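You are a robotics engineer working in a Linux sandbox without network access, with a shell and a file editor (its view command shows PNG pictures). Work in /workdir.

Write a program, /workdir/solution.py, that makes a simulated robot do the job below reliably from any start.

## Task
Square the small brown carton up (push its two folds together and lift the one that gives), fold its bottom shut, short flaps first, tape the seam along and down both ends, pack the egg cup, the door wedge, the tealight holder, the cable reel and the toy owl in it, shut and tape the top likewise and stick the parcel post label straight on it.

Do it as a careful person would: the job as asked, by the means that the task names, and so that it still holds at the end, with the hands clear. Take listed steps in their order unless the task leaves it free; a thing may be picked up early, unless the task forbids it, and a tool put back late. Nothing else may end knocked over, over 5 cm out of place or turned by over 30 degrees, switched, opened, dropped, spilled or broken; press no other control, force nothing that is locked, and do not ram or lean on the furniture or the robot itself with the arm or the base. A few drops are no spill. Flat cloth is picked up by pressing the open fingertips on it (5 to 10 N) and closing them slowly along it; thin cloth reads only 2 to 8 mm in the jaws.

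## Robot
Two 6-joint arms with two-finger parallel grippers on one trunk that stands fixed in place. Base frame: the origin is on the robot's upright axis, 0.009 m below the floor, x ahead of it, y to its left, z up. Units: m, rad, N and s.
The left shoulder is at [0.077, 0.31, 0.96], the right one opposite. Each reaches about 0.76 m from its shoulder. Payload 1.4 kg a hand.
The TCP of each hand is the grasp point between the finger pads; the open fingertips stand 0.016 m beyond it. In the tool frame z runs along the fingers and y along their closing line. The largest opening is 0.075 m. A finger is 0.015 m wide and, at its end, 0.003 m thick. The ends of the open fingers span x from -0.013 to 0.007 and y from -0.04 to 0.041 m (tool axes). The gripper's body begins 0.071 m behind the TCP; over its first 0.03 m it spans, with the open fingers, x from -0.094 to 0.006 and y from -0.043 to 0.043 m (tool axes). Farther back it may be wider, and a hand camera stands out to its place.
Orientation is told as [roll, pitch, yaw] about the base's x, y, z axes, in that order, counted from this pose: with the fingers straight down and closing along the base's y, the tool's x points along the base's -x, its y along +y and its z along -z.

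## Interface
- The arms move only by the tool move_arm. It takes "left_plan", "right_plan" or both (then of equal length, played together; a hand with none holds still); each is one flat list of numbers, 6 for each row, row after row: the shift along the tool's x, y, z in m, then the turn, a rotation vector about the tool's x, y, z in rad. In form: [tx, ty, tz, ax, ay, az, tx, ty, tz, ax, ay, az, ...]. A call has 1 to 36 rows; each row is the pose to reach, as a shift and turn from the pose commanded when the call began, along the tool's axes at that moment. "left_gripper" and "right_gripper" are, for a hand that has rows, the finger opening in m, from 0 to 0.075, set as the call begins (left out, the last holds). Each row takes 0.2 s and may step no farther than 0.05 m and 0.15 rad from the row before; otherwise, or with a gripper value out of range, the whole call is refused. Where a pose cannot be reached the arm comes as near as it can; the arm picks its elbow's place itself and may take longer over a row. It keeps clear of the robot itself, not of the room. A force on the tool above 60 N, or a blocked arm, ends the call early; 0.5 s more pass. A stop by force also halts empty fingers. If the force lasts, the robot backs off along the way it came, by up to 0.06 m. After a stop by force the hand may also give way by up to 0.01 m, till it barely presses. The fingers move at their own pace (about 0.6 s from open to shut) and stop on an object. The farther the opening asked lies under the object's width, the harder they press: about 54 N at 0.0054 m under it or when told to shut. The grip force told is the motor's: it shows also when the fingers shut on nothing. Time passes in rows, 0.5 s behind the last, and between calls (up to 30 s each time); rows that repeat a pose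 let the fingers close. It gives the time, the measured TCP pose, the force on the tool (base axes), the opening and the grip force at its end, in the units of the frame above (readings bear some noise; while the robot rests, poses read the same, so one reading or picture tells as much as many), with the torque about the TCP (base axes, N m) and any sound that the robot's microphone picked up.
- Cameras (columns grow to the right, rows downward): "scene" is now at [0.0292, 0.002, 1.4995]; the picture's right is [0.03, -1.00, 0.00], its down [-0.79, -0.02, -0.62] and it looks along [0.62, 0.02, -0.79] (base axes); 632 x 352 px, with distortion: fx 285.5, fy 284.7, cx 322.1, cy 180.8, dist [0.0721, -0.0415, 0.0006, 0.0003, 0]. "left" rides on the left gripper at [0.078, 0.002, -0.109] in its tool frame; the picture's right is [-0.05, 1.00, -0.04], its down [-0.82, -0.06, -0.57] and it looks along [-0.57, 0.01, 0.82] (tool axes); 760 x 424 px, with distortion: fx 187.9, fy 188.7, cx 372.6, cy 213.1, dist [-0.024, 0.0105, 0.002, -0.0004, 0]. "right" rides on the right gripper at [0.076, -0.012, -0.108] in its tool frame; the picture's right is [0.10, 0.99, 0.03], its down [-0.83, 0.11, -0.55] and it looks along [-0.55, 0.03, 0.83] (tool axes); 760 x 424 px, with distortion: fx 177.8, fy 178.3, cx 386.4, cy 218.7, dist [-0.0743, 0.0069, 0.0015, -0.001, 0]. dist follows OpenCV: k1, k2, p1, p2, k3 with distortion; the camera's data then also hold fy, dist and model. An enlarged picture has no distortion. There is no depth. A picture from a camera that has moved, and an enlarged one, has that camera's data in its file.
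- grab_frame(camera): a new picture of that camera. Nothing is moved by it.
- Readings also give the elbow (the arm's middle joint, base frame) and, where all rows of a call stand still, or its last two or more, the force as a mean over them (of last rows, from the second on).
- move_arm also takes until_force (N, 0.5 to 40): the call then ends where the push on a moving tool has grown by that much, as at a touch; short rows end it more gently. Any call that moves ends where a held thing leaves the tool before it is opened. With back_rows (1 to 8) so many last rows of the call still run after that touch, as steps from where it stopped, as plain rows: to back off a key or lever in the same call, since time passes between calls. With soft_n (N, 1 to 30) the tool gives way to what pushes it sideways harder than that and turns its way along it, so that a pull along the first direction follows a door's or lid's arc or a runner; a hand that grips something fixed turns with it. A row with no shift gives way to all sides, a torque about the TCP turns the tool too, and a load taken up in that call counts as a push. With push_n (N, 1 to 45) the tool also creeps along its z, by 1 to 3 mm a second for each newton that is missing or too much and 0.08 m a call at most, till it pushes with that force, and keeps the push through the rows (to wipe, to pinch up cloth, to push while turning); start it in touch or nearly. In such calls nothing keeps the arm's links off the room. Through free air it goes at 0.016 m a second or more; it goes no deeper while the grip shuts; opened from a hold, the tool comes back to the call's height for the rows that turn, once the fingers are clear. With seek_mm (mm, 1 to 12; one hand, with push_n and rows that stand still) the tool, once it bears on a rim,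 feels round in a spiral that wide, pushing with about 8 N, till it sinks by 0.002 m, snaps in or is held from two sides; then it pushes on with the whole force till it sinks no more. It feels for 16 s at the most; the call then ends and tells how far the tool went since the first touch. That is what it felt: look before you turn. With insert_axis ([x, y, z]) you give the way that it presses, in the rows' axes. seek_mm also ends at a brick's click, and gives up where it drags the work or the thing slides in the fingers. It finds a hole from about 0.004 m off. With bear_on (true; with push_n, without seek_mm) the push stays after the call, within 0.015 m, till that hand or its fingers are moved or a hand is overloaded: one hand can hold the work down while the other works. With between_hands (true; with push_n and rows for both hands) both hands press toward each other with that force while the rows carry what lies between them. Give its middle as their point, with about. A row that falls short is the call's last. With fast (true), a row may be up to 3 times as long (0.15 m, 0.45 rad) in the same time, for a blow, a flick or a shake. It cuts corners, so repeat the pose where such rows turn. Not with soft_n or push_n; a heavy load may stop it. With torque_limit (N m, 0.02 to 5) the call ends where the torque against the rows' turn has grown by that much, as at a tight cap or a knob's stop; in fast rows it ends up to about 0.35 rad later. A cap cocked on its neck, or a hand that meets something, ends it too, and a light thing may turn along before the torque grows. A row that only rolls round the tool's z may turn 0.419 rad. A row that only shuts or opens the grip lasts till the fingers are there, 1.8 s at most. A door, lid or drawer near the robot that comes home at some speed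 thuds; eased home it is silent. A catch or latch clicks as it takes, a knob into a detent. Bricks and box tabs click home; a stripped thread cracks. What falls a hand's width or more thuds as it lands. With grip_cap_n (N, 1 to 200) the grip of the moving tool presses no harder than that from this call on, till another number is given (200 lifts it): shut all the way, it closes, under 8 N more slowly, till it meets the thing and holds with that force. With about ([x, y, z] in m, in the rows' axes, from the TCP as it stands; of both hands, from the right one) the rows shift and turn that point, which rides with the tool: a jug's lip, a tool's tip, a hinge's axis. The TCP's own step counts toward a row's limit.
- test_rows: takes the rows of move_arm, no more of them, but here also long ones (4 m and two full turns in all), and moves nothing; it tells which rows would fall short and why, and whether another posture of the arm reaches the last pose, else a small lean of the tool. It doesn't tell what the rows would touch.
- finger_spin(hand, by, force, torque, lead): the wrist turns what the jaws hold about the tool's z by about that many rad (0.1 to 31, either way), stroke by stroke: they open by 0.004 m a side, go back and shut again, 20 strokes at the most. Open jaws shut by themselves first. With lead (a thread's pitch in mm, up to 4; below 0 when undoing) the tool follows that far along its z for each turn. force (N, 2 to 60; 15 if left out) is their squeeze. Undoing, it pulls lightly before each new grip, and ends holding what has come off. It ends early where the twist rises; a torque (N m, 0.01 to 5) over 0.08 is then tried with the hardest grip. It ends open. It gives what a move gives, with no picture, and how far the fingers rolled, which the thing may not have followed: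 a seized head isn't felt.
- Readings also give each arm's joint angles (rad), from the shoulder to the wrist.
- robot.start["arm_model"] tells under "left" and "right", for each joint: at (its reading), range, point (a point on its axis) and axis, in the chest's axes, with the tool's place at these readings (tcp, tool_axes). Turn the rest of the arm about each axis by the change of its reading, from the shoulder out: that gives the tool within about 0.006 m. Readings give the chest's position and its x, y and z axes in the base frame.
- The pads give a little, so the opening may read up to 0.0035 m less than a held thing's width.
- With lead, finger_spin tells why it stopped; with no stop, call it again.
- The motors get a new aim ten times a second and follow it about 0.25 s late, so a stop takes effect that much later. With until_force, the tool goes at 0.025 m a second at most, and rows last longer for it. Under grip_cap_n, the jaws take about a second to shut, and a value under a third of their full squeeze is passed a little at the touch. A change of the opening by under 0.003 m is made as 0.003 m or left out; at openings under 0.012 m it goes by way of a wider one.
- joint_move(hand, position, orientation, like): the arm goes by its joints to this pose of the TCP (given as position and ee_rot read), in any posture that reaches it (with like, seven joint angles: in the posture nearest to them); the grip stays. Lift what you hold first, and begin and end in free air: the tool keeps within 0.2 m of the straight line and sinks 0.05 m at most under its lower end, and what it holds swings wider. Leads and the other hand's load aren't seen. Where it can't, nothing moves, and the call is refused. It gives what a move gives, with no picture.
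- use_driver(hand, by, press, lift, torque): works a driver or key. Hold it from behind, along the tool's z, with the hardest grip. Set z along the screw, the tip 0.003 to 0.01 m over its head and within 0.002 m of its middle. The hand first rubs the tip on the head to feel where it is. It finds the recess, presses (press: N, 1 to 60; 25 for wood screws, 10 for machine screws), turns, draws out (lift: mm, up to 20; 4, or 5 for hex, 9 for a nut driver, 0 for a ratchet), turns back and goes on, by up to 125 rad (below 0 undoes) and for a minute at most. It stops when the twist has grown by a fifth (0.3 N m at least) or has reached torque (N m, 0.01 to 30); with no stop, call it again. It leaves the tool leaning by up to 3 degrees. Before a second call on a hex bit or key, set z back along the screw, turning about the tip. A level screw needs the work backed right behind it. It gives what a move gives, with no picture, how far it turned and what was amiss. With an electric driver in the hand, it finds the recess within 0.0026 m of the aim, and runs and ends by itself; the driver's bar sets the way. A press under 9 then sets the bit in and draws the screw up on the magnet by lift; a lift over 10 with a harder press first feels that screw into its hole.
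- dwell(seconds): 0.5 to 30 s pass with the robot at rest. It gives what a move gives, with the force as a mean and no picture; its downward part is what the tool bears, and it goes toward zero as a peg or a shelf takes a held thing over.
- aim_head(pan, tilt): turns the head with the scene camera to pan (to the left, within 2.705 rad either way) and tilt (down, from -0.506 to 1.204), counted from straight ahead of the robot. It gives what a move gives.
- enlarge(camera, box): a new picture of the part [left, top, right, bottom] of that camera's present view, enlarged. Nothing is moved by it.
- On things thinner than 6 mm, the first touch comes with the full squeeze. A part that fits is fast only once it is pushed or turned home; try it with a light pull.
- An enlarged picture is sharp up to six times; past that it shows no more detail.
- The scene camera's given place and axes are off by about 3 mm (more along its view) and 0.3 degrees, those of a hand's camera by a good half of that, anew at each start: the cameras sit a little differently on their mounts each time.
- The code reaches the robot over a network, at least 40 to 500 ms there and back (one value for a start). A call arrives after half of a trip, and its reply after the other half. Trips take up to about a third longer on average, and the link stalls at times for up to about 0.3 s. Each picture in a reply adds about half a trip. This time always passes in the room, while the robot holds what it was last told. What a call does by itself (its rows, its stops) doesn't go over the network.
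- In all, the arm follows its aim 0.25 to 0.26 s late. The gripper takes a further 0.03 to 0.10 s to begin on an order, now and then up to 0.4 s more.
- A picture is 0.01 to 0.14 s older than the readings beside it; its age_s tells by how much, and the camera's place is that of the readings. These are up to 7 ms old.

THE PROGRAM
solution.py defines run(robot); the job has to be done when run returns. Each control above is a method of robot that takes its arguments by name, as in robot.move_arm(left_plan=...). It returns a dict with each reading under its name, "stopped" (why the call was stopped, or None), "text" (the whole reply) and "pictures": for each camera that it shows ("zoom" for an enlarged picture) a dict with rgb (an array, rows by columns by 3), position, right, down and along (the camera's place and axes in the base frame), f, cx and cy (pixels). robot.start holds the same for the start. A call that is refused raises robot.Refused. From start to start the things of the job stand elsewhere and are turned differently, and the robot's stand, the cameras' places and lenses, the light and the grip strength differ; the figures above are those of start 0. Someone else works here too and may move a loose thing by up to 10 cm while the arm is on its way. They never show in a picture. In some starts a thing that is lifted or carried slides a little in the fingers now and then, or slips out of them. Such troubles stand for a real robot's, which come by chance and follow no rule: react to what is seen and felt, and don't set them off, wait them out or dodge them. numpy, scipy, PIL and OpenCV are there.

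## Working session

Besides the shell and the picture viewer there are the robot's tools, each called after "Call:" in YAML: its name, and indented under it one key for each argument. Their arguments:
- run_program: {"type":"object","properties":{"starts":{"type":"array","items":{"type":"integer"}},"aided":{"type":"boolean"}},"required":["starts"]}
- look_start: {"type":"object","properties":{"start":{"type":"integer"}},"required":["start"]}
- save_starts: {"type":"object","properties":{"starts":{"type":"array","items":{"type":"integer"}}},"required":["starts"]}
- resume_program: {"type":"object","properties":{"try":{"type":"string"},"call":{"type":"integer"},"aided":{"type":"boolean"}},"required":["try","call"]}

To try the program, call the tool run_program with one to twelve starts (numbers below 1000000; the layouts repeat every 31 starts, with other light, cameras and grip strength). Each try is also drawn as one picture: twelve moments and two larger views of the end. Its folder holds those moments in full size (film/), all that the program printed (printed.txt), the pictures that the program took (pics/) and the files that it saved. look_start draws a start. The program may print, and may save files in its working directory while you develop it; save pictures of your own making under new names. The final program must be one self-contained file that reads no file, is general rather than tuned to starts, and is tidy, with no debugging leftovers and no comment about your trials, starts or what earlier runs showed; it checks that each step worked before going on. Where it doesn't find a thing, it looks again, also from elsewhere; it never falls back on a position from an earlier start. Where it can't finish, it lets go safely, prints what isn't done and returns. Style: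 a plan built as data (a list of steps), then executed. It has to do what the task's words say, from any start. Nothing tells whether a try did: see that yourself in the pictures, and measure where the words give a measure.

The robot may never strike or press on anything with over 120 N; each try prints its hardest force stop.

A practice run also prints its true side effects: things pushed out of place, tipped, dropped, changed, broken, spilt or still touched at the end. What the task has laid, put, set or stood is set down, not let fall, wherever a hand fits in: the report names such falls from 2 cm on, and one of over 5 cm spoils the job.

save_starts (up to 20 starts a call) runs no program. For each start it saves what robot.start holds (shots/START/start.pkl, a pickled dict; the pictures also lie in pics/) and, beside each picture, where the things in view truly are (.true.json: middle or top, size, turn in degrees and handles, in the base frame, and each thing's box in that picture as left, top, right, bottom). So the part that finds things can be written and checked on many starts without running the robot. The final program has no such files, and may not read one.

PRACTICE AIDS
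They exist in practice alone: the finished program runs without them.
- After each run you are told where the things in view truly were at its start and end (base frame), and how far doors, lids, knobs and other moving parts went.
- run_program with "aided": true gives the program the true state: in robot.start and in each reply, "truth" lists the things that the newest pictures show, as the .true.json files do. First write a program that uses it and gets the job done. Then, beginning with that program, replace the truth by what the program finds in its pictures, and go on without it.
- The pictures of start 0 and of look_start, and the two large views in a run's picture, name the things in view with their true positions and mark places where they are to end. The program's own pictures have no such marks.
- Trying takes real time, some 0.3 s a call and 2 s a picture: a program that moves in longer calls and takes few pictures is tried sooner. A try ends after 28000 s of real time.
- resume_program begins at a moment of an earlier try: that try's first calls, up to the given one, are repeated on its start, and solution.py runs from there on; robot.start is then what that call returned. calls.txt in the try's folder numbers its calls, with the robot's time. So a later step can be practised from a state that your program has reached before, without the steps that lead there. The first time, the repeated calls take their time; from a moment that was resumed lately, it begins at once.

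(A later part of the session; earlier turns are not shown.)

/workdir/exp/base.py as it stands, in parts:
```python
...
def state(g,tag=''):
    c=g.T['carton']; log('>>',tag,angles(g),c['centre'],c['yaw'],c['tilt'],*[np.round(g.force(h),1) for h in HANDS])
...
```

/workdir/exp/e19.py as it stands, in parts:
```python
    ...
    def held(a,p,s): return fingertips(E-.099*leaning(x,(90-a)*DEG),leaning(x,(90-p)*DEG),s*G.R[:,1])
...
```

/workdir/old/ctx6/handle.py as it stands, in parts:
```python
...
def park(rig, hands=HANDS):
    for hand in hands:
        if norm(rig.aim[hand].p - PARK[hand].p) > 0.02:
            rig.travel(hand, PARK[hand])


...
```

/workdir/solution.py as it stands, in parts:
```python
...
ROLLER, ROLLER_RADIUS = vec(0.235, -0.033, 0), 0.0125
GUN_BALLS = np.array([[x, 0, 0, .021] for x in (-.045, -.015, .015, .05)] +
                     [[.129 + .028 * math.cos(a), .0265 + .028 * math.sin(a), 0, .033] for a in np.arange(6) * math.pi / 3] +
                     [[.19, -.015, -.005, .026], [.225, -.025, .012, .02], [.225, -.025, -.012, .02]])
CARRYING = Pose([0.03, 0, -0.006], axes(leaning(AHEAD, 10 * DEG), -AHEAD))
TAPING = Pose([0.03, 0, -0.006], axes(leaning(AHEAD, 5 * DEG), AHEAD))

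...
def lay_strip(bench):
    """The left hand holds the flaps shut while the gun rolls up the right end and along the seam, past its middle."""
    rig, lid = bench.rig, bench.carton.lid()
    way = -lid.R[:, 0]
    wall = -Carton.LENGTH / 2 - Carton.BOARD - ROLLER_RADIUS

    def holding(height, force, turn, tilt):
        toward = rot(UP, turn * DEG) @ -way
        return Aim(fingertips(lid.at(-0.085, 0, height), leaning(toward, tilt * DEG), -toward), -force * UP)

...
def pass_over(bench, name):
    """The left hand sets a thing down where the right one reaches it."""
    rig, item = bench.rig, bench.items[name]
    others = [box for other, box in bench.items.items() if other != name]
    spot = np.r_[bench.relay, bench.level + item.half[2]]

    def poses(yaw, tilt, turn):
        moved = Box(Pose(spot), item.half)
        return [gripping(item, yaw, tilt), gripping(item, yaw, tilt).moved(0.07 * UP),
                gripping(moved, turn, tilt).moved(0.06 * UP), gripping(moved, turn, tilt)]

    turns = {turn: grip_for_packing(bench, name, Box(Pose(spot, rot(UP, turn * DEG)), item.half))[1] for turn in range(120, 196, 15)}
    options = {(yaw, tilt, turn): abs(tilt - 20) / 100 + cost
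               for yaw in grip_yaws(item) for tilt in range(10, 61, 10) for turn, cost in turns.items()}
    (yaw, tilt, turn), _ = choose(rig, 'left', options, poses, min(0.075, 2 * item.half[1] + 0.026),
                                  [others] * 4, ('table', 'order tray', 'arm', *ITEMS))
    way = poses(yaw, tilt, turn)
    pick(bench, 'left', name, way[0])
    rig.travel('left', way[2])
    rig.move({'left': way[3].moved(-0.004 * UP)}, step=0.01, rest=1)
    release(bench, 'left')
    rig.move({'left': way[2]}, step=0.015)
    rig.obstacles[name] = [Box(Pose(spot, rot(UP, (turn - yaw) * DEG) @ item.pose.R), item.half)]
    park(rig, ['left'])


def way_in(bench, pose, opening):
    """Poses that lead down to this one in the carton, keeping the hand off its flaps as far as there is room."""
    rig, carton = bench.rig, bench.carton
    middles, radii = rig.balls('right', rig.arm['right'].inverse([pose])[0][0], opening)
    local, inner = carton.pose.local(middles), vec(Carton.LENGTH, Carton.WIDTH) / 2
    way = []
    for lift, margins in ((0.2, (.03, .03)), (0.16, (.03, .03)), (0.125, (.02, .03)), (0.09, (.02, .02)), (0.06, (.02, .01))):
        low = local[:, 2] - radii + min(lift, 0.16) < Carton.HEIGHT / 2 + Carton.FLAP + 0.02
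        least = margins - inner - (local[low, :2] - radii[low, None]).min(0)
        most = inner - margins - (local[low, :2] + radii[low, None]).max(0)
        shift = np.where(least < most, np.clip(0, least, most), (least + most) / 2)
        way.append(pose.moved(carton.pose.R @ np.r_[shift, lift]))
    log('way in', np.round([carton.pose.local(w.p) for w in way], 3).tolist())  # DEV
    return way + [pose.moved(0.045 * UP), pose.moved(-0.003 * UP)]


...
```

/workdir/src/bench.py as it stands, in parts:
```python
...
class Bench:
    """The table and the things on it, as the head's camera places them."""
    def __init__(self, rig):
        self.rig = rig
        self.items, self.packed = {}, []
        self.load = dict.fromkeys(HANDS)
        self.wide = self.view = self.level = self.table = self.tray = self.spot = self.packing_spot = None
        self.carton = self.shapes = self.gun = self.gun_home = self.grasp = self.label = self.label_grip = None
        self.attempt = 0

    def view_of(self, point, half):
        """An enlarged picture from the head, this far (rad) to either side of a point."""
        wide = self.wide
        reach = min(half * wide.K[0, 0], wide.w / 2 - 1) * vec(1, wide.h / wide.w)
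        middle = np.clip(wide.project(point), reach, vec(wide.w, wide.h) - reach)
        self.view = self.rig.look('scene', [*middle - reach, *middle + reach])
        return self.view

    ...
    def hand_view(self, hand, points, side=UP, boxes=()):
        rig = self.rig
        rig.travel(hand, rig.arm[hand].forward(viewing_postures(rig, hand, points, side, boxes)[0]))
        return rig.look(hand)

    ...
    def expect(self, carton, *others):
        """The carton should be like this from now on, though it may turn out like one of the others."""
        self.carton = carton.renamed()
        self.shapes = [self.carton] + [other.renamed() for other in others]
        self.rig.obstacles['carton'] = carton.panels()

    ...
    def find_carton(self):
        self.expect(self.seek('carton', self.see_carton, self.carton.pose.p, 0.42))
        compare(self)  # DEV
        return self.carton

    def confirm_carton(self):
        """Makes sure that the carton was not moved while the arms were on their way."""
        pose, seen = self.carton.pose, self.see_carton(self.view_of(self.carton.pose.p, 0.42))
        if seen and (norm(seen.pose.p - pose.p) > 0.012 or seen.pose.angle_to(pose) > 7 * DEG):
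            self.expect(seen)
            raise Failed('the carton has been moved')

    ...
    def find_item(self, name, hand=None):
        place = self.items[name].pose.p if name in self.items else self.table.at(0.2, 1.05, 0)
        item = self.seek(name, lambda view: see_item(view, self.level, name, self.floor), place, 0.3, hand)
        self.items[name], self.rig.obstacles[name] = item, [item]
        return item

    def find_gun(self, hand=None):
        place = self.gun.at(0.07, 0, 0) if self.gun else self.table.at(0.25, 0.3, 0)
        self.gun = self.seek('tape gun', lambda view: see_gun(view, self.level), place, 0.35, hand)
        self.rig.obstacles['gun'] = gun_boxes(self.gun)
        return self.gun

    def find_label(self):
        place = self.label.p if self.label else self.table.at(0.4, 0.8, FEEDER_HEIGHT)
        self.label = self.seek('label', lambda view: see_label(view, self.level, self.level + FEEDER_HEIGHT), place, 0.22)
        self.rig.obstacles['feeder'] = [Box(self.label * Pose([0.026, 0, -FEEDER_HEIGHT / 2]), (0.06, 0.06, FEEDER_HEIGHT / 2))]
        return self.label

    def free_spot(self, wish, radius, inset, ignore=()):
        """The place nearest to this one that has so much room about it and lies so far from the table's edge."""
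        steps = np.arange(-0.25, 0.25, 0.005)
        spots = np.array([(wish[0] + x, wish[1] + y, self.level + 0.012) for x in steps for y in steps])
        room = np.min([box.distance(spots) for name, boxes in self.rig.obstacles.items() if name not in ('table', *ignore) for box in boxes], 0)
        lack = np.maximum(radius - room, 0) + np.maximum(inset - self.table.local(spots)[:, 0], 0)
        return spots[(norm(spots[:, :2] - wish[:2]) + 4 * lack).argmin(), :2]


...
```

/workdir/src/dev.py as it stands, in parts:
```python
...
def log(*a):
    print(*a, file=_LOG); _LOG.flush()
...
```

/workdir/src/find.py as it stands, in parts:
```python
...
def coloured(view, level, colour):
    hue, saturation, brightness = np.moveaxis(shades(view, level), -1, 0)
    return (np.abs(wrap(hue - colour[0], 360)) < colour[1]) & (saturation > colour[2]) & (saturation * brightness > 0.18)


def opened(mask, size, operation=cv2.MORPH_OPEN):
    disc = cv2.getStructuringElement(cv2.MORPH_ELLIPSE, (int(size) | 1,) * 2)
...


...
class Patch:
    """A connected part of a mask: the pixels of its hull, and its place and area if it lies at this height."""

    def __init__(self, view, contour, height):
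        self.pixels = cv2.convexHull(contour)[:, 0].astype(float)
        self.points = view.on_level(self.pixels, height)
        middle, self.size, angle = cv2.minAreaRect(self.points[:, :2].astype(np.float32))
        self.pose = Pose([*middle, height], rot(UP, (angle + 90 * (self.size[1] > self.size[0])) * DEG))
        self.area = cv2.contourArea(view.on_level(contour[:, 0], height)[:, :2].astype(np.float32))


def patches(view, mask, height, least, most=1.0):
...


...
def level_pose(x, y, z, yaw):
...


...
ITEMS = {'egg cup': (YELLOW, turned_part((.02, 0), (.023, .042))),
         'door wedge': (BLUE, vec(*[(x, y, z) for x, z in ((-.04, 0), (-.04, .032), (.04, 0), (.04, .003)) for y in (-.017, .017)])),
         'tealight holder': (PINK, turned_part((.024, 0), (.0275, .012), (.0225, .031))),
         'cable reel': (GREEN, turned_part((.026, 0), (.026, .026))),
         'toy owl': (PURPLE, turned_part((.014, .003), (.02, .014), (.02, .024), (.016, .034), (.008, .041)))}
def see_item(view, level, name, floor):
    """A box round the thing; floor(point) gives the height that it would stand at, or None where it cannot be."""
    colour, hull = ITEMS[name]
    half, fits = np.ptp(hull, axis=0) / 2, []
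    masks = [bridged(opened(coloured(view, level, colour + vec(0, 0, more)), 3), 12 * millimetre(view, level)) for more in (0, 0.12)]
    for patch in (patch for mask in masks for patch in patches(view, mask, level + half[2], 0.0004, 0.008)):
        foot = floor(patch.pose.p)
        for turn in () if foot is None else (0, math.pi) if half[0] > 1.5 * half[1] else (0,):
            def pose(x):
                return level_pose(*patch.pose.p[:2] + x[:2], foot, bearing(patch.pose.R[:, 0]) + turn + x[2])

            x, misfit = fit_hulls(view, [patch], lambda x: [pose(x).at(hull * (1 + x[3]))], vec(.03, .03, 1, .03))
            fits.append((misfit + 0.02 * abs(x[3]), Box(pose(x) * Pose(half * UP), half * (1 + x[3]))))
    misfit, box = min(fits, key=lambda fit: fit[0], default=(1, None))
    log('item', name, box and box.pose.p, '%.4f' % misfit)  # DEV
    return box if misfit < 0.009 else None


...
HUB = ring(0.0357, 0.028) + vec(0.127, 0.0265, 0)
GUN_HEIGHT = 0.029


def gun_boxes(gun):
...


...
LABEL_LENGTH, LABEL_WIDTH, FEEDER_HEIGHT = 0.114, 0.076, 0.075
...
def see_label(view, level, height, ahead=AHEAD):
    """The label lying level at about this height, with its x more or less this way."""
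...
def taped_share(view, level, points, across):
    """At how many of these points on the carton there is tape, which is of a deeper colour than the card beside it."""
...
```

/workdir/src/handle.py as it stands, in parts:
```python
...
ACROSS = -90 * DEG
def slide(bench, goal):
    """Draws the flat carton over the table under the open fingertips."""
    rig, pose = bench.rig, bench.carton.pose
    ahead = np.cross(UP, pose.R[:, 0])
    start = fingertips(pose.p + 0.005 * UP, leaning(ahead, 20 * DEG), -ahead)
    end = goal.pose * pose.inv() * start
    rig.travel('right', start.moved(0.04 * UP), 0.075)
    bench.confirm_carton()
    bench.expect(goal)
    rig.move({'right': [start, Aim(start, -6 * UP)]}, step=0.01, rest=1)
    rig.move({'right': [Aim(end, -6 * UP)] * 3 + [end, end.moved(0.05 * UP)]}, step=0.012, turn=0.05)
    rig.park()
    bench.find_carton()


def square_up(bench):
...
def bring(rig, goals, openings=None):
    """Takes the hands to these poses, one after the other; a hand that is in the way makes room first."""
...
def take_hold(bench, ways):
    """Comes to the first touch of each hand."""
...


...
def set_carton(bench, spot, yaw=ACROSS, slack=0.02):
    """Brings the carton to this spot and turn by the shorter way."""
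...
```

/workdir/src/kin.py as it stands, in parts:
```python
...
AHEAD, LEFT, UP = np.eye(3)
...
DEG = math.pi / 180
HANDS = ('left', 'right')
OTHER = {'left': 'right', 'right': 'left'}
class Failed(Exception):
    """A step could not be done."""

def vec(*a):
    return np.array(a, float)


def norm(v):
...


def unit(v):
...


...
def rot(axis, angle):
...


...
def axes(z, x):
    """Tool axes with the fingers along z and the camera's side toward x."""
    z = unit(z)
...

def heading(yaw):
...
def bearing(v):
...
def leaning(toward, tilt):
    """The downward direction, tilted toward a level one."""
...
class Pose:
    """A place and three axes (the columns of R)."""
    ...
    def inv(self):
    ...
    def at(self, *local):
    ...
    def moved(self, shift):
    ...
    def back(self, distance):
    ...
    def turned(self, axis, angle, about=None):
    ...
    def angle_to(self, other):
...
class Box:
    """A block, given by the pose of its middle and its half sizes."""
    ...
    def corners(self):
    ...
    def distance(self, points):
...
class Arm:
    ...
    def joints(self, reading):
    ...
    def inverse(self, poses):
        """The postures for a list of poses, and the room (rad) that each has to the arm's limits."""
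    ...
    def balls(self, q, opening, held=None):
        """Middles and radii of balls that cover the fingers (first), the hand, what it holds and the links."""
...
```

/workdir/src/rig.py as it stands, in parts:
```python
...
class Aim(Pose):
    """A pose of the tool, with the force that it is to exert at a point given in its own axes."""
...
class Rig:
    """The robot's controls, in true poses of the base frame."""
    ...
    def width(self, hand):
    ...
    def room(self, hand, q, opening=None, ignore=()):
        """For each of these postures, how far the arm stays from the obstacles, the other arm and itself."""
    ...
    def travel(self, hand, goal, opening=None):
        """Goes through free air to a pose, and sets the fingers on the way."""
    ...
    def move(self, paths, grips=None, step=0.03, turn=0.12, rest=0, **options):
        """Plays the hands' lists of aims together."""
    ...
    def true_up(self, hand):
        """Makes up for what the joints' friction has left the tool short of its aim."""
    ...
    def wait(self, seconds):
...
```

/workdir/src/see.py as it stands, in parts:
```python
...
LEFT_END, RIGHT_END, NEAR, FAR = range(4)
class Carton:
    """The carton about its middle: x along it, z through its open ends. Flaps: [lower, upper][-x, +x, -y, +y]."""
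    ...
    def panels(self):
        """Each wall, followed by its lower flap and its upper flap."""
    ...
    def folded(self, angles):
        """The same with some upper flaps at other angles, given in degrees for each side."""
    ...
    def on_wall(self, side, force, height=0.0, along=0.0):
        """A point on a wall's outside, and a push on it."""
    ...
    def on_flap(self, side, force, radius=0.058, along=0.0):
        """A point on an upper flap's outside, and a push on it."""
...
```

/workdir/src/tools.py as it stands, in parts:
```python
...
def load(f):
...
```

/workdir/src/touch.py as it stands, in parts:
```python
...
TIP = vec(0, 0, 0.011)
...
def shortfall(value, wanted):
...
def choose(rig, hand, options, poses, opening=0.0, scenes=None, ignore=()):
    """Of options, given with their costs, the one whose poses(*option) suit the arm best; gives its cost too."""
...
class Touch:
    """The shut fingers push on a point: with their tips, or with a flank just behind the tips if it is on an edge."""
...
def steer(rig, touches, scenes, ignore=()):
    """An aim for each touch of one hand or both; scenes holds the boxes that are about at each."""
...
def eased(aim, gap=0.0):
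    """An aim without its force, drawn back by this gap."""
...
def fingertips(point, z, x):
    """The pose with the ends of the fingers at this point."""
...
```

View /workdir/tmp/a.png

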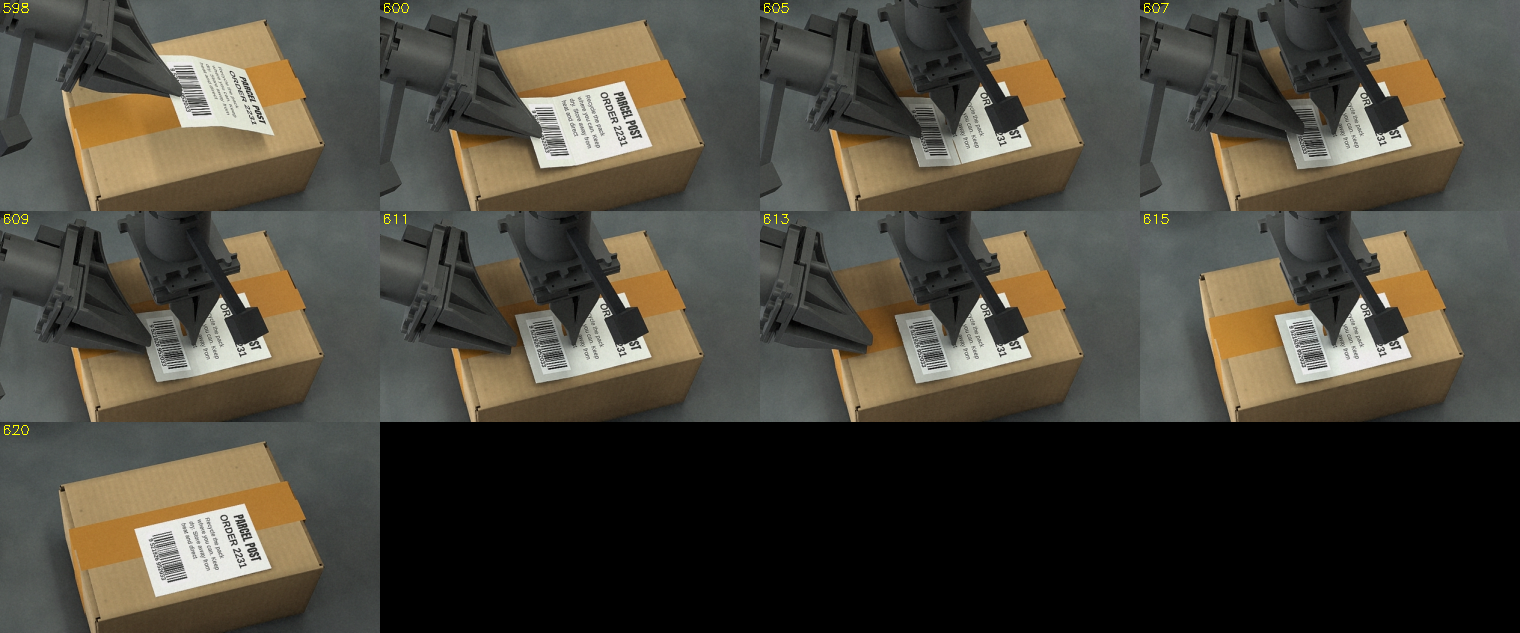

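```bash
cd /workdir && cat > src/fold.py <<'E'
from handle import *  # LOCAL

# ---------------------------------------------------------------- folding the flaps


def part_way(way, place):
    k = min(int(place), len(way) - 2)
    return way[k].toward(way[k + 1], place - k)


def bend(bench, ways, leaders):
    """Plays the touches only as fast as the leading fingertips get on, keeping those on their arcs."""
    rig, last = bench.rig, len(ways['left']) - 1
    places = np.linspace(0, last, 10 * last + 1)
    arcs = {h: np.array([part_way(ways[h], place).at(TIP) for place in places]) for h in leaders}
    done, gain, offsets = 0.0, 1.0, {h: np.zeros(3) for h in ways}
    for _ in range(3 * last):
        goal, reached = min(done + 1.1, last), []
        rig.move({h: Aim(part_way(way, goal).moved(offsets[h]), np.clip(gain * part_way(way, min(done + 0.8, last)).force, -24, 24))
                  for h, way in ways.items()}, step=0.01, turn=0.09, rest=1)
        for h in leaders:
            misses = arcs[h] - rig.pose(h).at(TIP)
            k = norm(misses).argmin()
            offsets[h] = np.clip(offsets[h] + 0.8 * misses[k], -0.02, 0.02)
            reached.append(places[k])
            state(bench, '%.1f %.1f gain %.2f %s' % (goal, places[k], gain, np.round(misses[k] * 1000)))  # DEV
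        if goal == last and min(reached) > last - 0.35:
            return
        if min(reached) < goal - 0.3:
            gain = min(1.5, 1.1 * gain)
        done = min(reached)
    raise Failed('a flap does not give')


def lift_off(bench):
    """Takes both hands up and away from the carton and looks at it."""
    rig = bench.rig
    rig.move({h: [eased(rig.aim[h]), rig.aim[h].moved(0.07 * UP)] for h in HANDS}, step=0.015)
    rig.park()
    return bench.find_carton()


def folding(carton, side, force, along=0.0):
    """Touches that fold a flap level (the far one by its edge), those that back the opposite wall, and the scenes."""
    outward, pushes, backs, scenes = -carton.wall(side).R[:, 1], [], [], []
    for angle, share in zip(np.linspace(carton.flaps[1, side] / DEG, 90, 7), (0.15, 0.8, 1, 1, 1, 1, 1.3)):
        bent, slope = carton.folded({side: angle}), (max(angle, 42) if side == FAR else angle) * DEG
        point = bent.on_flap(side, 0, Carton.FLAP, along)[0] + 0.013 * leaning(outward, slope)
        pushes.append(Touch(point, share * force * leaning(outward, slope - 90 * DEG), side == FAR and angle < 50))
        backs.append(Touch(*carton.on_wall(side ^ 1, 0.3 + share * force * math.cos(slope), 0.035, -along / 3)))
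        scenes.append(bent.panels())
    return pushes, backs, scenes


def crease_short_flap(bench, side):
    rig, carton, hand = bench.rig, bench.carton, HANDS[side]
    pushes, backs, scenes = folding(carton, side, 4.0)
    ways = steer(rig, {hand: pushes, OTHER[hand]: backs}, scenes)
    take_hold(bench, ways)
    bench.expect(carton.folded({side: 47}), carton)
    bend(bench, ways, [hand])
    rig.move({h: [eased(way[-1]), eased(way[-1], 0.07 if h == hand else 0.025)] for h, way in ways.items()}, step=0.015)
    bench.find_carton()


def fold_short_flaps(bench, peak, seconds):
    """Card springs back, so both short flaps are bent well past level, to this peak, and held there."""
    rig = bench.rig
    set_carton(bench, bench.spot)
    for side in (LEFT_END, RIGHT_END):
        if bench.carton.flaps[1, side] < 30 * DEG:
            crease_short_flap(bench, side)
    carton = bench.carton

    def bent(angle):
        return carton.folded({LEFT_END: angle, RIGHT_END: angle})

    cartons = [bent(angle) for angle in np.linspace(min(carton.flaps[1, :2].min() / DEG, 60), peak, 7)]
    ways = steer(rig, {hand: [Touch(*c.on_flap(side, min(4, 1 + 1.5 * k))) for k, c in enumerate(cartons)]
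                       for side, hand in enumerate(HANDS)}, [c.panels() for c in cartons])
    take_hold(bench, ways)
    bench.expect(bent(90), carton)
    bend(bench, ways, HANDS)
    rig.wait(seconds)
    state(bench, 'held')  # DEV
    rig.move({h: [eased(aim, 0.004) for aim in ways[h][:1:-1]] for h in HANDS}, step=0.012)
    require(lift_off(bench).flaps[1, :2].min() > 70 * DEG, 'the short flaps have sprung back')


def fold_long_flaps(bench, peak, seconds):
    """The right hand draws the far flap in and pins it while the left one folds the near flap."""
    if bench.attempt and bench.carton.flaps[1, NEAR] < 20 * DEG:
        fold_short_flaps(bench, peak + 4 * bench.attempt, seconds)
    set_carton(bench, bench.spot, ACROSS, 0.035)
    rig, carton = bench.rig, bench.carton
    drawn, backed, before = folding(carton, FAR, 6.3, -0.03)
    pushed, backs, after = folding(carton.folded({FAR: 90}), NEAR, 5.5, -0.01)
    pinned = [Touch(drawn[-1].point, 0.5 * back.force - 22 * UP) for back in backs]
    left, right = steer(rig, {'left': backed + pushed, 'right': drawn + pinned}, before + after).values()
    take_hold(bench, {'left': left, 'right': right})
    bench.expect(carton.folded({FAR: 52}), carton)
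    bend(bench, {'left': left[:7], 'right': right[:7]}, ['right'])
    rig.move({'left': [eased(left[6], 0.025), eased(left[7], 0.025)], 'right': right[7]}, step=0.012)
    rig.true_up('left')
    bench.expect(carton.folded({FAR: 52, NEAR: 52}), *bench.shapes)
    bend(bench, {'left': left[7:], 'right': right[7:]}, ['left'])
    rig.wait(30)
    require(lift_off(bench).flaps[1, 2:].min() > 40 * DEG, 'the long flaps have sprung back')
E
cat > src/carry.py <<'E'
from fold import *  # LOCAL

# ---------------------------------------------------------------- taking things up and laying them down


def take_up(bench, hand, name, find, grip, width, squeeze):
    """Comes over a thing, looks once more from there, and lifts it. grip(thing) is the hand's pose on what find() gave."""
    rig, pose, opening = bench.rig, grip(find()), min(0.075, width + 0.03)
    rig.travel(hand, pose.moved(0.07 * UP), opening)
    planned, pose = pose, grip(find(hand))
    log('hover', name, np.round((pose.p - planned.p) * 1000), '%.1f' % (pose.angle_to(planned) / DEG))  # DEV
    require(norm(pose.p - planned.p) < 0.02 and pose.angle_to(planned) < 20 * DEG, 'the %s has been moved' % name)
    rig.move({hand: pose.moved(0.04 * UP)}, step=0.015)
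    rig.true_up(hand)
    rig.move({hand: pose}, step=0.012, rest=1)
    rig.grip(hand, 0, 7, grip_cap_n=squeeze)
    log('take', hand, name, rig.width(hand), '%.4f' % width, np.round((rig.pose(hand).p - pose.p) * 1000))  # DEV
    if abs(rig.width(hand) - width) > 0.3 * width:
        rig.grip(hand, opening)
        raise Failed('the %s is not in the hand' % name)
    bench.hold(hand, name, pose)
    rig.move({hand: pose.moved(0.07 * UP)}, step=0.015, rest=1)


def lay_down(bench, hand, pose):
    """Sets what the hand holds down on the table, with the hand in this pose."""
    rig = bench.rig
    rig.travel(hand, pose.moved(0.05 * UP))
    bench.confirm_load(hand)
    rig.move({hand: pose.moved(-0.003 * UP)}, step=0.008, rest=1)
    bench.let_go(hand, pose)
    rig.move({hand: pose.moved(-0.002 * UP)}, rest=2)
    rig.grip(hand, min(0.075, rig.width(hand) + 0.035))
    rig.move({hand: pose.moved(0.075 * UP)}, step=0.015)
E
cat > src/tape.py <<'E'
from carry import *  # LOCAL

# ---------------------------------------------------------------- taping

ROLLER, ROLLER_RADIUS = vec(0.235, -0.033, 0), 0.0125
TAPING = Pose([0.03, 0, -0.006], axes(leaning(AHEAD, 5 * DEG), AHEAD))


def carrying(lean):
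    return Pose(TAPING.p, axes(leaning(AHEAD, lean * DEG), -AHEAD))


def take_gun(bench, grasp):
    take_up(bench, 'right', 'tape gun', bench.find_gun, lambda gun: gun * grasp, 0.023, 200)


def move_gun(bench, place):
    gun = bench.find_gun()
    (lean,), _ = choose(bench.rig, 'right', {(lean,): abs(lean - 10) / 100 for lean in range(0, 41, 5)},
                        lambda lean: [(end * carrying(lean)).moved(z * UP) for end in (gun, place) for z in (0, 0.07)],
                        0.05, None, ('tape gun', 'table', 'arm'))
    take_gun(bench, carrying(lean))
    lay_down(bench, 'right', place * carrying(lean))
    bench.rig.park()
    gun = bench.find_gun()
    require(norm(gun.p - place.p) < 0.025 and gun.angle_to(place) < 10 * DEG, 'the tape gun is not where it was laid')


def lay_gun_ready(bench):
    """Lays the gun beside the work, turned so that the hand can take it for taping."""
    def unfit(gun):
        foot = bench.table.local(gun.at([(0.057, 0, 0), (0.129, 0.0265, 0), (0.15, 0, 0)]))[:, :2].min()
        tail = max(box.corners()[:, 1].max() for box in gun_boxes(gun))
        return 20 * shortfall(foot, 0.075) + 10 * shortfall(bench.spot[1] - 0.26 - tail, 0.085)

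    def place(x, y, yaw):
        return level_pose(x, y, bench.level + GUN_HEIGHT, yaw * DEG)

    options = {option: unfit(place(*option)) for option in
               itertools.product(np.arange(0.28, 0.6, 0.02), np.arange(-0.76, -0.48, 0.02), range(-130, -60, 8))}
    best, _ = choose(bench.rig, 'right', options,
                     lambda *o: [(place(*o) * grasp).moved(z * UP) for grasp in (TAPING, carrying(15)) for z in (0, 0.07)],
                     0.05, None, ('tape gun', 'table', 'carton', 'arm'))
    bench.gun_rest = place(*best)
    move_gun(bench, bench.gun_rest)


def put_gun_back(bench):
    rig = bench.rig
    rig.obstacles['its place'] = gun_boxes(bench.gun_home)
    spot = bench.free_spot(bench.carton.pose.p, 0.16, 0.11, ['carton'])
    del rig.obstacles['its place']
    set_carton(bench, spot, bearing(bench.carton.pose.R[:, 0]))
    rig.park()
    move_gun(bench, bench.gun_home)


def lay_strip(bench):
    """The left hand holds the flaps shut while the gun rolls up the right end and along the seam, past its middle."""
    rig, lid = bench.rig, bench.carton.lid()
    way = -lid.R[:, 0]
    wall = -Carton.LENGTH / 2 - Carton.BOARD - ROLLER_RADIUS

    def holding(height, force, turn, tilt):
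        toward = rot(UP, turn * DEG) @ -way
        return Aim(fingertips(lid.at(-0.085, 0, height), leaning(toward, tilt * DEG), -toward), -force * UP)

    def rolling(along, height, lean, push=0.0, press=0.0):
        axle = np.cross(UP, way)
        x = rot(axle, lean * DEG) @ -UP
        R = np.column_stack([x, np.cross(axle, x), axle])
        gun = Pose(lid.at(-along, 0, height) - R @ ROLLER, R)
        return Aim(gun * TAPING, push * way - press * UP, TAPING.local(ROLLER))

    def roll(*aims):
        rig.move({'right': list(aims)}, step=0.008, turn=0.06, rest=2)
        state(bench, np.round(lid.local((rig.pose('right') * TAPING.inv()).at(ROLLER)), 4))  # DEV

    hold, _ = choose(rig, 'left', {(turn, tilt): abs(turn) / 60 + abs(tilt - 40) / 50 for turn in (0, 10, 20, 30) for tilt in (35, 45, 55, 65)},
                     lambda *o: [holding(0.075, 0, *o), holding(0, 0, *o)], 0.06, None, ('carton', 'arm'))
    bring(rig, {'left': holding(0.075, 0, *hold), 'right': rolling(wall - 0.025, -0.06, -25)}, {'left': 0.06, 'right': None})
    bench.confirm_carton()
    bench.confirm_load('right')
    stages = [(0.045, 0), (0.03, 10), (0.002, 18), (0.002, 24)] if bench.carton.flaps[1, NEAR] < 80 * DEG else [(0.002, 0), (0.002, 22)]
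    rig.move({'left': [holding(*stage, *hold) for stage in stages]}, step=0.01, rest=1)
    state(bench, ('holding', np.round(lid.local(rig.pose('left').at(TIP)), 4)))  # DEV
    require(lid.local(rig.pose('left').at(TIP))[2] < 0.025, 'the flaps do not go down')
    bench.expect(bench.carton.folded(dict.fromkeys(range(4), 90)), bench.carton)
    roll(rolling(wall, -0.06, -25), rolling(wall, -0.06, -25, 4))
    roll(rolling(wall, -0.01, -25, 4), rolling(wall + 0.003, 0.005, -25, 2), rolling(wall + 0.01, 0.02, -20), rolling(-0.104, 0.018, -10))
    roll(rolling(-0.104, ROLLER_RADIUS, 0), rolling(-0.104, ROLLER_RADIUS, 0, 0, 7), rolling(0.03, ROLLER_RADIUS, 0, 1, 7))
    roll(rolling(0.03, 0.03, -5), rolling(0.01, 0.145, -25))
    rig.move({'left': [holding(0.002, 0, *hold), holding(0.07, 0, *hold)]}, step=0.012)


def tape_end(bench):
    """Tapes the right end and its half of the seam, and looks at the strip through the right hand's camera."""
    rig = bench.rig
    set_carton(bench, bench.spot, ACROSS, 0.035)
    rig.park()
    take_gun(bench, TAPING)
    lay_strip(bench)
    rig.park('left')
    lay_down(bench, 'right', bench.gun_rest * TAPING)
    carton = bench.find_carton()
    lid = carton.lid()
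    seam = lid.at([(x, 0, 0) for x in np.linspace(0, 0.1, 6)])
    end = lid.at([(Carton.LENGTH / 2 + Carton.BOARD, 0, -z) for z in (0.015, 0.025, 0.035)])
    view = bench.hand_view('right', np.vstack([seam, end]), unit(lid.R[:, 0] + UP), carton.panels())
    rig.park()
    for name, points in (('seam', seam), ('end', end)):
        require(taped_share(view, bench.level, points, lid.R[:, 1]) > 0.65, 'the tape has not stuck to the ' + name)
E
cat > src/pack.py <<'E'
from tape import *  # LOCAL

# ---------------------------------------------------------------- packing

# Where each thing goes on the carton's floor, the tilt at which the hand fits in with it there,
# and how high over its foot the fingertips can still hold it, which keeps them off the tray's rim.
SLOTS = {'egg cup': (0.005, -0.008, 0, 0.014), 'door wedge': (0.053, 0.034, 30, 0.013), 'tealight holder': (-0.056, -0.034, 32, 0.008),
         'cable reel': (0.058, -0.032, 32, 0.012), 'toy owl': (-0.04, 0.038, 22, 0.011)}


def gripping(item, yaw, tilt, height=0.009, along=0.0):
    """The hand on a thing from above, tilted toward its camera's side, which faces this yaw in the thing's axes."""
    side = item.pose.R @ heading(yaw * DEG)
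    return fingertips(item.pose.at(along, 0, height - item.half[2]) - 0.016 * math.sin(tilt * DEG) * side, leaning(-side, tilt * DEG), side)


def grip_yaws(bench, name, item):
    """The sides that a thing can be taken from, each with how little room the fingertips have there."""
    yaws, others = {}, [box for other, box in bench.items.items() if other != name]
    for yaw in (0, 180) if item.half[0] > 1.5 * item.half[1] else range(0, 360, 15):
        tips = item.pose.at(np.outer((-1, 1), (item.half[1] + 0.014) * heading((yaw + 90) * DEG)))
        gaps = [np.maximum(box.distance(tips), norm((tips - box.pose.p)[:, :2]) - box.half[0]).min() for box in others]
        gaps.append(abs((bench.tray.half - np.abs(bench.tray.pose.local(tips)))[:, :2].min()) if bench.tray.distance(item.pose.p) > 0.03
                    else max(0, (bench.tray.half - np.abs(bench.tray.pose.local(tips)))[:, :2].min()))
        yaws[yaw] = min(shortfall(min(gaps), 0.012), 2)
    return yaws, others


def grip_for_packing(bench, name, item):
    """The right hand's best side for a thing, at the tilt that it is packed with, and its cost."""
    tilt, (yaws, others) = SLOTS[name][2], grip_yaws(bench, name, item)
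    return choose(bench.rig, 'right', {(yaw, tilt): cost for yaw, cost in yaws.items()},
                  lambda *o: [gripping(item, *o), gripping(item, *o).moved(0.07 * UP)], 0.075, [others] * 2, ('table', 'tray', 'arm', *ITEMS))


def take_item(bench, hand, name, *grip):
    take_up(bench, hand, name, lambda hand=None: bench.find_item(name, hand), lambda item: gripping(item, *grip),
            2 * bench.items[name].half[1], 14)


def pass_over(bench, name):
    """The left hand sets a thing down where the right one reaches it."""
    rig, item = bench.rig, bench.items[name]
    yaws, others = grip_yaws(bench, name, item)
    spot = bench.free_spot(bench.packing_spot + (0.01, 0.22), 0.07, 0.06, [name])
    hold = SLOTS[name][3], 0.8 * (item.half[1] - item.half[0])

    def set_down(turn):
        return Box(level_pose(*spot, bench.level + item.half[2], turn * DEG), item.half)

    def poses(yaw, tilt, turn):
        return [gripping(box, yaw, tilt, *hold).moved(z * UP) for box in (item, set_down(turn - yaw)) for z in (0.07, 0)]

    turns = {turn: grip_for_packing(bench, name, set_down(turn))[1] for turn in range(105, 226, 15)}
    options = {(yaw, tilt, turn): abs(tilt - 15) / 100 + yaws[yaw] + turns[turn] for yaw in yaws for tilt in range(-30, 51, 10) for turn in turns}
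    best, _ = choose(rig, 'left', options, poses, 0.075, [others + rig.obstacles['table']] * 4, ('table', 'tray', 'arm', *ITEMS))
    take_item(bench, 'left', name, *best[:2], *hold)
    lay_down(bench, 'left', poses(*best)[-1])
    rig.park()


def way_in(bench, pose):
    """Poses that lead down to this one in the carton, keeping the hand off its flaps as far as there is room."""
    rig, carton = bench.rig, bench.carton
    middles, radii = rig.balls('right', rig.arm['right'].inverse([pose])[0][0])
    local, inner = carton.pose.local(middles), vec(Carton.LENGTH, Carton.WIDTH) / 2
    way = []
    for lift, margins in ((0.2, (.03, .03)), (0.16, (.03, .03)), (0.125, (.02, .03)), (0.09, (.02, .02)), (0.06, (.02, .01))):
        low = local[:, 2] - radii + min(lift, 0.16) < Carton.HEIGHT / 2 + Carton.FLAP + 0.02
        least = margins - inner - (local[low, :2] - radii[low, None]).min(0)
        most = inner - margins - (local[low, :2] + radii[low, None]).max(0)
        shift = np.where(least < most, np.clip(0, least, most), (least + most) / 2)
        way.append(pose.moved(carton.pose.R @ np.r_[shift, lift]))
    return way + [pose.moved(0.045 * UP), pose.moved(-0.003 * UP)]


def put_in(bench, name):
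    rig, carton, half = bench.rig, bench.carton, bench.items[name].half
    x, y, tilt, _ = SLOTS[name]
    slot = Box(Pose(np.r_[carton.pose.at(x, y, 0)[:2], bench.level + 0.008 + half[2]], carton.lid().R), half)
    way = way_in(bench, gripping(slot, 180 * (x > 0), tilt).turned(carton.pose.R[:, 0], 4.5 * y))
    rig.travel('right', way[0])
    bench.confirm_carton()
    bench.confirm_load('right')
    gone = way[:1]
    try:
        for pose in way[1:]:
            rig.move({'right': pose}, step=0.012, rest=1)
            state(bench, np.round((rig.pose('right').p - pose.p) * 1000))  # DEV
            require(rig.pose('right').p[2] < pose.p[2] + 0.018, 'the hand has caught on the carton')
            gone.append(pose)
        rig.grip('right', min(0.075, rig.width('right') + 0.012))
        bench.let_go('right', way[-1])
    finally:
        rig.move({'right': gone[::-1]}, step=0.015)


def is_packed(bench, name):
    """Whether the right hand's camera sees the thing in the carton."""
    carton = bench.carton
    floor = carton.pose.at([(x, y, -0.02) for x in (-0.07, 0, 0.07) for y in (-0.04, 0.04)])
    view = bench.hand_view('right', floor, UP, carton.panels())
    bench.rig.park()
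    found = patches(view, opened(coloured(view, bench.level, ITEMS[name][0]), 3), floor[0, 2], 0.0003, 0.008)
    log('packed?', name, [(np.round(carton.pose.local(p.pose.p)[:2], 3), round(p.area, 4)) for p in found], true_item(bench, name))  # DEV
    return any(np.all(np.abs(carton.pose.local(patch.pose.p)[:2]) < (0.115, 0.08)) for patch in found)


def pack(bench, name):
    if not (bench.attempt and is_packed(bench, name)):
        set_carton(bench, bench.packing_spot, ACROSS, 0.035)
        bench.rig.park()
        grip, cost = grip_for_packing(bench, name, bench.find_item(name))
        if cost > 0.6:
            pass_over(bench, name)
            grip, cost = grip_for_packing(bench, name, bench.find_item(name))
        take_item(bench, 'right', name, *grip)
        bench.find_carton()
        put_in(bench, name)
        require(is_packed(bench, name), 'the %s is not to be seen in the carton' % name)
    del bench.items[name]
    bench.rig.obstacles.pop(name, None)
    bench.find_carton()
E
cat > src/label.py <<'E'
from pack import *  # LOCAL

# ---------------------------------------------------------------- the label

LABEL_BITE = 0.014


def label_grip(label, side, slant, pitch, slope=0):
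    """The hand on the label's end, which it bends up by pitch, while the label rises by slope from its other end."""
    point = label.at(LABEL_LENGTH / 2, 0, 0) - (LABEL_LENGTH - LABEL_BITE) * leaning(label.R[:, 0], (90 - slope) * DEG)
    R = label.R @ rot(LEFT, pitch * DEG) @ rot(UP, slant * DEG)
    return fingertips(point, R[:, 0], side * R[:, 1])


def label_place(lid, end, flap):
    return lid * Pose([0, 0.033 * flap, 0], rot(UP, end * DEG))


def plan_label(bench, label, turns):
    """The hand, grip, place and turn of the carton that suit both taking the label and laying it."""
    rig, lid, plans = bench.rig, bench.carton.lid(), []
    for hand, side, slant in itertools.product(HANDS, (1, -1), (0, -20, 20, -40, 40)):
        def taking(pitch):
            pose = label_grip(label, side, slant, pitch)
            return [pose.moved(-0.035 * label.R[:, 0]), pose, label_grip(label, side, slant, pitch, 50).moved(0.04 * UP)]

        def laying(pitch, end, flap, turn):
            place = label_place(lid.turned(UP, turn * DEG), end, flap)
            pose = label_grip(place, side, slant, pitch, 5)
            return [label_grip(place, side, slant, pitch, pitch + 15).moved(0.03 * UP), pose, pose.back(0.04)]

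        take, first = choose(rig, hand, {(pitch,): pitch / 100 for pitch in (4, 12, 20, 28, 36)}, taking, 0.036,
                             [rig.obstacles['feeder']] * 3, ('feeder', 'arm'))
        options = {option: option[0] / 100 + (option[2] > 0) / 10 + (option[3] != 0) / 2
                   for option in itertools.product((22, 32, 42), (0, 180), (-1, 1), turns)}
        lay, second = choose(rig, hand, options, laying, 0.015, None, ('carton', 'arm'))
        plans.append((first + second + abs(slant) / 150, hand, (side, slant), take[0], lay))
    log('label plan', min(plans))  # DEV
    return min(plans)[1:]


def peel_label(bench, hand, *grip):
    rig, label = bench.rig, bench.label
    pose = label_grip(label, *grip)
    rig.travel(hand, pose.moved(-0.035 * label.R[:, 0]), 0.036)
    seen = bench.see_label() or label
    require(norm(seen.p - label.p) < 0.015, 'the label has been moved')
    rig.true_up(hand)
    rig.move({hand: pose}, step=0.01, rest=1)
    rig.grip(hand, 0, 6, grip_cap_n=30)
    rig.move({hand: [label_grip(label, *grip, slope) for slope in (15, 30, 50)]}, step=0.006)
    rig.move({hand: rig.aim[hand].moved(0.04 * UP)}, step=0.006, rest=1)
    bench.load[hand] = 'label'
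    rig.held[hand] = np.c_[rig.aim[hand].local([label.at(u, v, 0.097 - u) for u in (0.045, 0.015) for v in (-0.02, 0.02)]), [0.025] * 4]


def dabs(aims):
    """Presses on one spot after another; wiping would drag the carton along."""
    return [row for aim in aims for row in (eased(aim, 0.012), eased(aim), aim, aim, aim, eased(aim), eased(aim, 0.012))]


def lay_label(bench, hand, grip, pitch, end, flap):
    """Lays the label on, free end first; the other hand presses it down and pins it while the fingers draw out."""
    rig, presser, place = bench.rig, OTHER[hand], label_place(bench.carton.lid(), end, flap)
    rig.travel(hand, label_grip(place, *grip, pitch, pitch + 15).moved(0.03 * UP))
    if bench.see_label():
        bench.load[hand] = rig.held[hand] = None
        raise Failed('the label has stayed on its feeder')
    bench.confirm_carton()
    rig.true_up(hand)
    rig.held[hand] = None
    rig.move({hand: [label_grip(place, *grip, pitch, slope) for slope in np.linspace(pitch + 15, 4, 5)]}, step=0.006, rest=1)
    spots = [Touch(place.at(u, 0, 0), -8 * UP) for u in np.linspace(0.05, -0.05, 8)]
    aims = steer(rig, {presser: spots[:5]}, [bench.carton.panels()] * 5)[presser]
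    bring(rig, {presser: eased(aims[0], 0.025)})
    rig.move({presser: dabs(aims)[:-2] + [Aim(aims[-1], -20 * UP)]}, step=0.008, rest=1)
    rig.grip(hand, 0.012)
    bench.load[hand] = None
    rig.move({hand: rig.aim[hand].back(0.05)}, step=0.004, rest=1)
    rig.park(hand)
    rest = [Aim(aims[-1].moved(spot.point - spots[4].point), spot.force) for spot in spots[4:]]
    rig.move({presser: dabs(rest)[4:] + [eased(rest[-1], 0.04)]}, step=0.008)
    rig.park()


def label_on_lid(bench):
    lid = bench.find_carton().lid()
    label = see_label(bench.view_of(lid.p, 0.25), bench.level, lid.p[2], lid.R[:, 0])
    return lid.inv() * label if label and norm(label.p - lid.p) < 0.09 else None


def stick_label(bench):
    if not (bench.attempt and 'label' not in bench.load.values() and label_on_lid(bench)):
        if 'label' not in bench.load.values():
            turn = plan_label(bench, bench.find_label(), range(-90, 90, 15))[-1][-1]
            set_carton(bench, bench.spot, bearing(bench.carton.pose.R[:, 0]) + turn * DEG, 0.03)
            bench.rig.park()
            bench.find_carton()
            hand, grip, pitch, lay = plan_label(bench, bench.find_label(), [0])
            bench.label_plan = hand, grip, *lay[:3]
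            peel_label(bench, hand, *grip, pitch)
        lay_label(bench, *bench.label_plan)
    label = label_on_lid(bench)
    log('label on lid', label)  # DEV
    require(label and abs(bearing(label.R[:, 0])) < 10 * DEG, 'the label does not lie straight on the carton')
E
cat > src/main.py <<'E'
from label import *  # LOCAL

# ---------------------------------------------------------------- the plan

ATTEMPTS = 5


def shutting(end, peak, seconds):
    return [('fold the short %s flaps' % end, fold_short_flaps, peak, seconds),
            ('fold the long %s flaps' % end, fold_long_flaps, peak, seconds),
            ('tape the %s seam from one end' % end, tape_end),
            ('turn the carton end for end', half_turn),
            ('tape the %s seam from the other end' % end, tape_end)]


PLAN = [('find the things', survey),
        ('calibrate the left hand', calibrate, 'left'),
        ('calibrate the right hand', calibrate, 'right'),
        ('lay the tape gun ready', lay_gun_ready),
        ('square the carton up', square_up),
        ('stand the carton bottom up', stand_bottom_up),
        *shutting('bottom', 150, 30),
        ('turn the carton over', turn_over),
        *[('pack the ' + name, pack, name) for name in ITEMS],
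        *shutting('top', 142, 120),
        ('stick the label on', stick_label),
        ('put the tape gun back', put_gun_back)]


def get_clear(bench):
    """Takes the hands off what they touch, lays what they hold back where it was and parks them."""
    rig = bench.rig
    for hand in reversed(HANDS):
        if bench.has_lost(hand):
            bench.let_go(hand)
        if rig.room(hand, rig.joints(hand)[None], None, ('arm', 'stand'))[0] < 0.02:
            pose = rig.pose(hand).moved(-0.015 * unit(rig.aim[hand].force))
            rig.move({hand: [rig.pose(hand), pose, pose.back(0.02).moved(0.07 * UP)]}, step=0.012)
    for hand in HANDS:
        if bench.load[hand] not in (None, 'label'):
            lay_down(bench, hand, bench.taken[hand])
    rig.park()


def carry_out(bench, name, step, *arguments):
    """Tries a step till its own checks pass."""
    for bench.attempt in range(ATTEMPTS):
        try:
            if bench.attempt:
                get_clear(bench)
                if bench.carton:
                    bench.find_carton()
            begin_step(bench, name)  # DEV
            step(bench, *arguments)
            return True
        except Failed as trouble:
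            print('%s: %s' % (name, trouble))
            failed_step(bench, trouble)  # DEV
    return False


def run(robot):
    bench = Bench(Rig(robot))
    bench = dev_begin(bench, PLAN)  # DEV
    for k, step in enumerate(PLAN):
        if not carry_out(bench, *step):
            carry_out(bench, 'let go', get_clear)
            print('Not done: %s.' % '; '.join(name for name, *_ in PLAN[k:]))
            return
    print('The parcel is packed, taped and labelled.')
E
python3 - <<'E'
import re
def sub(f,a,b,n=1):
    s=open(f).read(); assert a in s,(f,a); open(f,'w').write(s.replace(a,b) if n==0 else s.replace(a,b,n))
sub('src/kin.py','''def vec(*a):''','''def require(condition, trouble):
    if not condition:
        raise Failed(trouble)


def vec(*a):''')
sub('src/handle.py','''DEG)
        rig.park()
        bench.find_carton()
    raise Failed('the carton does not turn')''','''DEG)
        bench.rig.park()
        bench.find_carton()
    raise Failed('the carton does not turn')''')
sub('src/bench.py',"'gun'","'tape gun'",0)
sub('src/bench.py','''        self.items, self.packed = {}, []
        self.load = dict.fromkeys(HANDS)
''','''        self.items, self.load, self.taken = {}, dict.fromkeys(HANDS), {}
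''')
sub('src/bench.py','self.gun_home = self.grasp = self.label = self.label_grip = None','self.gun_home = self.gun_rest = self.label = self.label_plan = None')
sub('src/bench.py','''    def find_label(self):''','''    def see_label(self, view=None):
        return see_label(view or self.view_of(self.label.p, 0.22), self.level, self.level + FEEDER_HEIGHT)

    def find_label(self):''')
sub('src/bench.py',"lambda view: see_label(view, self.level, self.level + FEEDER_HEIGHT), place, 0.22)","self.see_label, place, 0.22)")
sub('src/bench.py','''    def free_spot(self''','''    def hold(self, hand, name, pose):
        """Notes that the hand has gripped a thing in this pose."""
        rig, self.load[hand], self.taken[hand] = self.rig, name, pose
        del rig.obstacles[name]
        if name in ITEMS:
            item = self.items[name]
            ends = item.pose.at(np.outer((-1, 1), (item.half[0] - item.half[1]) * AHEAD))
            rig.held[hand] = np.c_[pose.local(ends), np.full(2, item.half[1] + 0.003)]
        else:
            self.gun_home = self.gun_home or self.gun
            rig.held[hand] = np.c_[pose.local(self.gun.at(GUN_BALLS[:, :3])), GUN_BALLS[:, 3]]
            rig.payload[hand] = (GUN_WEIGHT, pose.local(self.gun.at(0.1, 0.01, 0)))

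    def let_go(self, hand, pose=None):
        """Notes that the hand's load now stands where the hand has this pose or, with no pose, that it is lost."""
        rig, name = self.rig, self.load[hand]
        self.load[hand], rig.held[hand], rig.payload[hand] = None, None, (0.0, np.zeros(3))
        if pose and name in ITEMS:
            self.items[name] = Box(pose * self.taken[hand].inv() * self.items[name].pose, self.items[name].half)
            rig.obstacles[name] = [self.items[name]]
        elif pose:
            self.gun = pose * self.taken[hand].inv() * self.gun
            rig.obstacles[name] = gun_boxes(self.gun)

    def has_lost(self, hand):
        return self.load[hand] not in (None, 'label') and self.rig.width(hand) < 0.01

    def confirm_load(self, hand):
        require(not self.has_lost(hand), 'the %s has slipped out of the hand' % self.load[hand])

    def free_spot(self''')
sub('src/find.py','''GUN_HEIGHT = 0.029
''','''GUN_BALLS = np.array([[x, 0, 0, .021] for x in (-.045, -.015, .015, .05)] +
                     [[.129 + .028 * math.cos(a), .0265 + .028 * math.sin(a), 0, .033] for a in np.arange(6) * math.pi / 3] +
                     [[.19, -.015, -.005, .026], [.225, -.025, .012, .02], [.225, -.025, -.012, .02]])
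GUN_HEIGHT, GUN_WEIGHT = 0.029, 5.2
''')
sub('src/find.py','''        for turn in () if foot is None else (0, math.pi) if half[0] > 1.5 * half[1] else (0,):
            def pose(x):
                return level_pose(*patch.pose.p[:2] + x[:2], foot, bearing(patch.pose.R[:, 0]) + turn + x[2])
''','''        for turn in () if foot is None else (0, math.pi)[:1 + long]:
            def pose(x):
                return level_pose(*patch.pose.p[:2] + x[:2], foot, long * (bearing(patch.pose.R[:, 0]) + turn + x[2]))
''')
sub('src/find.py','''    half, fits = np.ptp(hull, axis=0) / 2, []
''','''    half, fits = np.ptp(hull, axis=0) / 2, []
    long = int(half[0] > 1.5 * half[1])
''')
E
```

```text
(no output)
```

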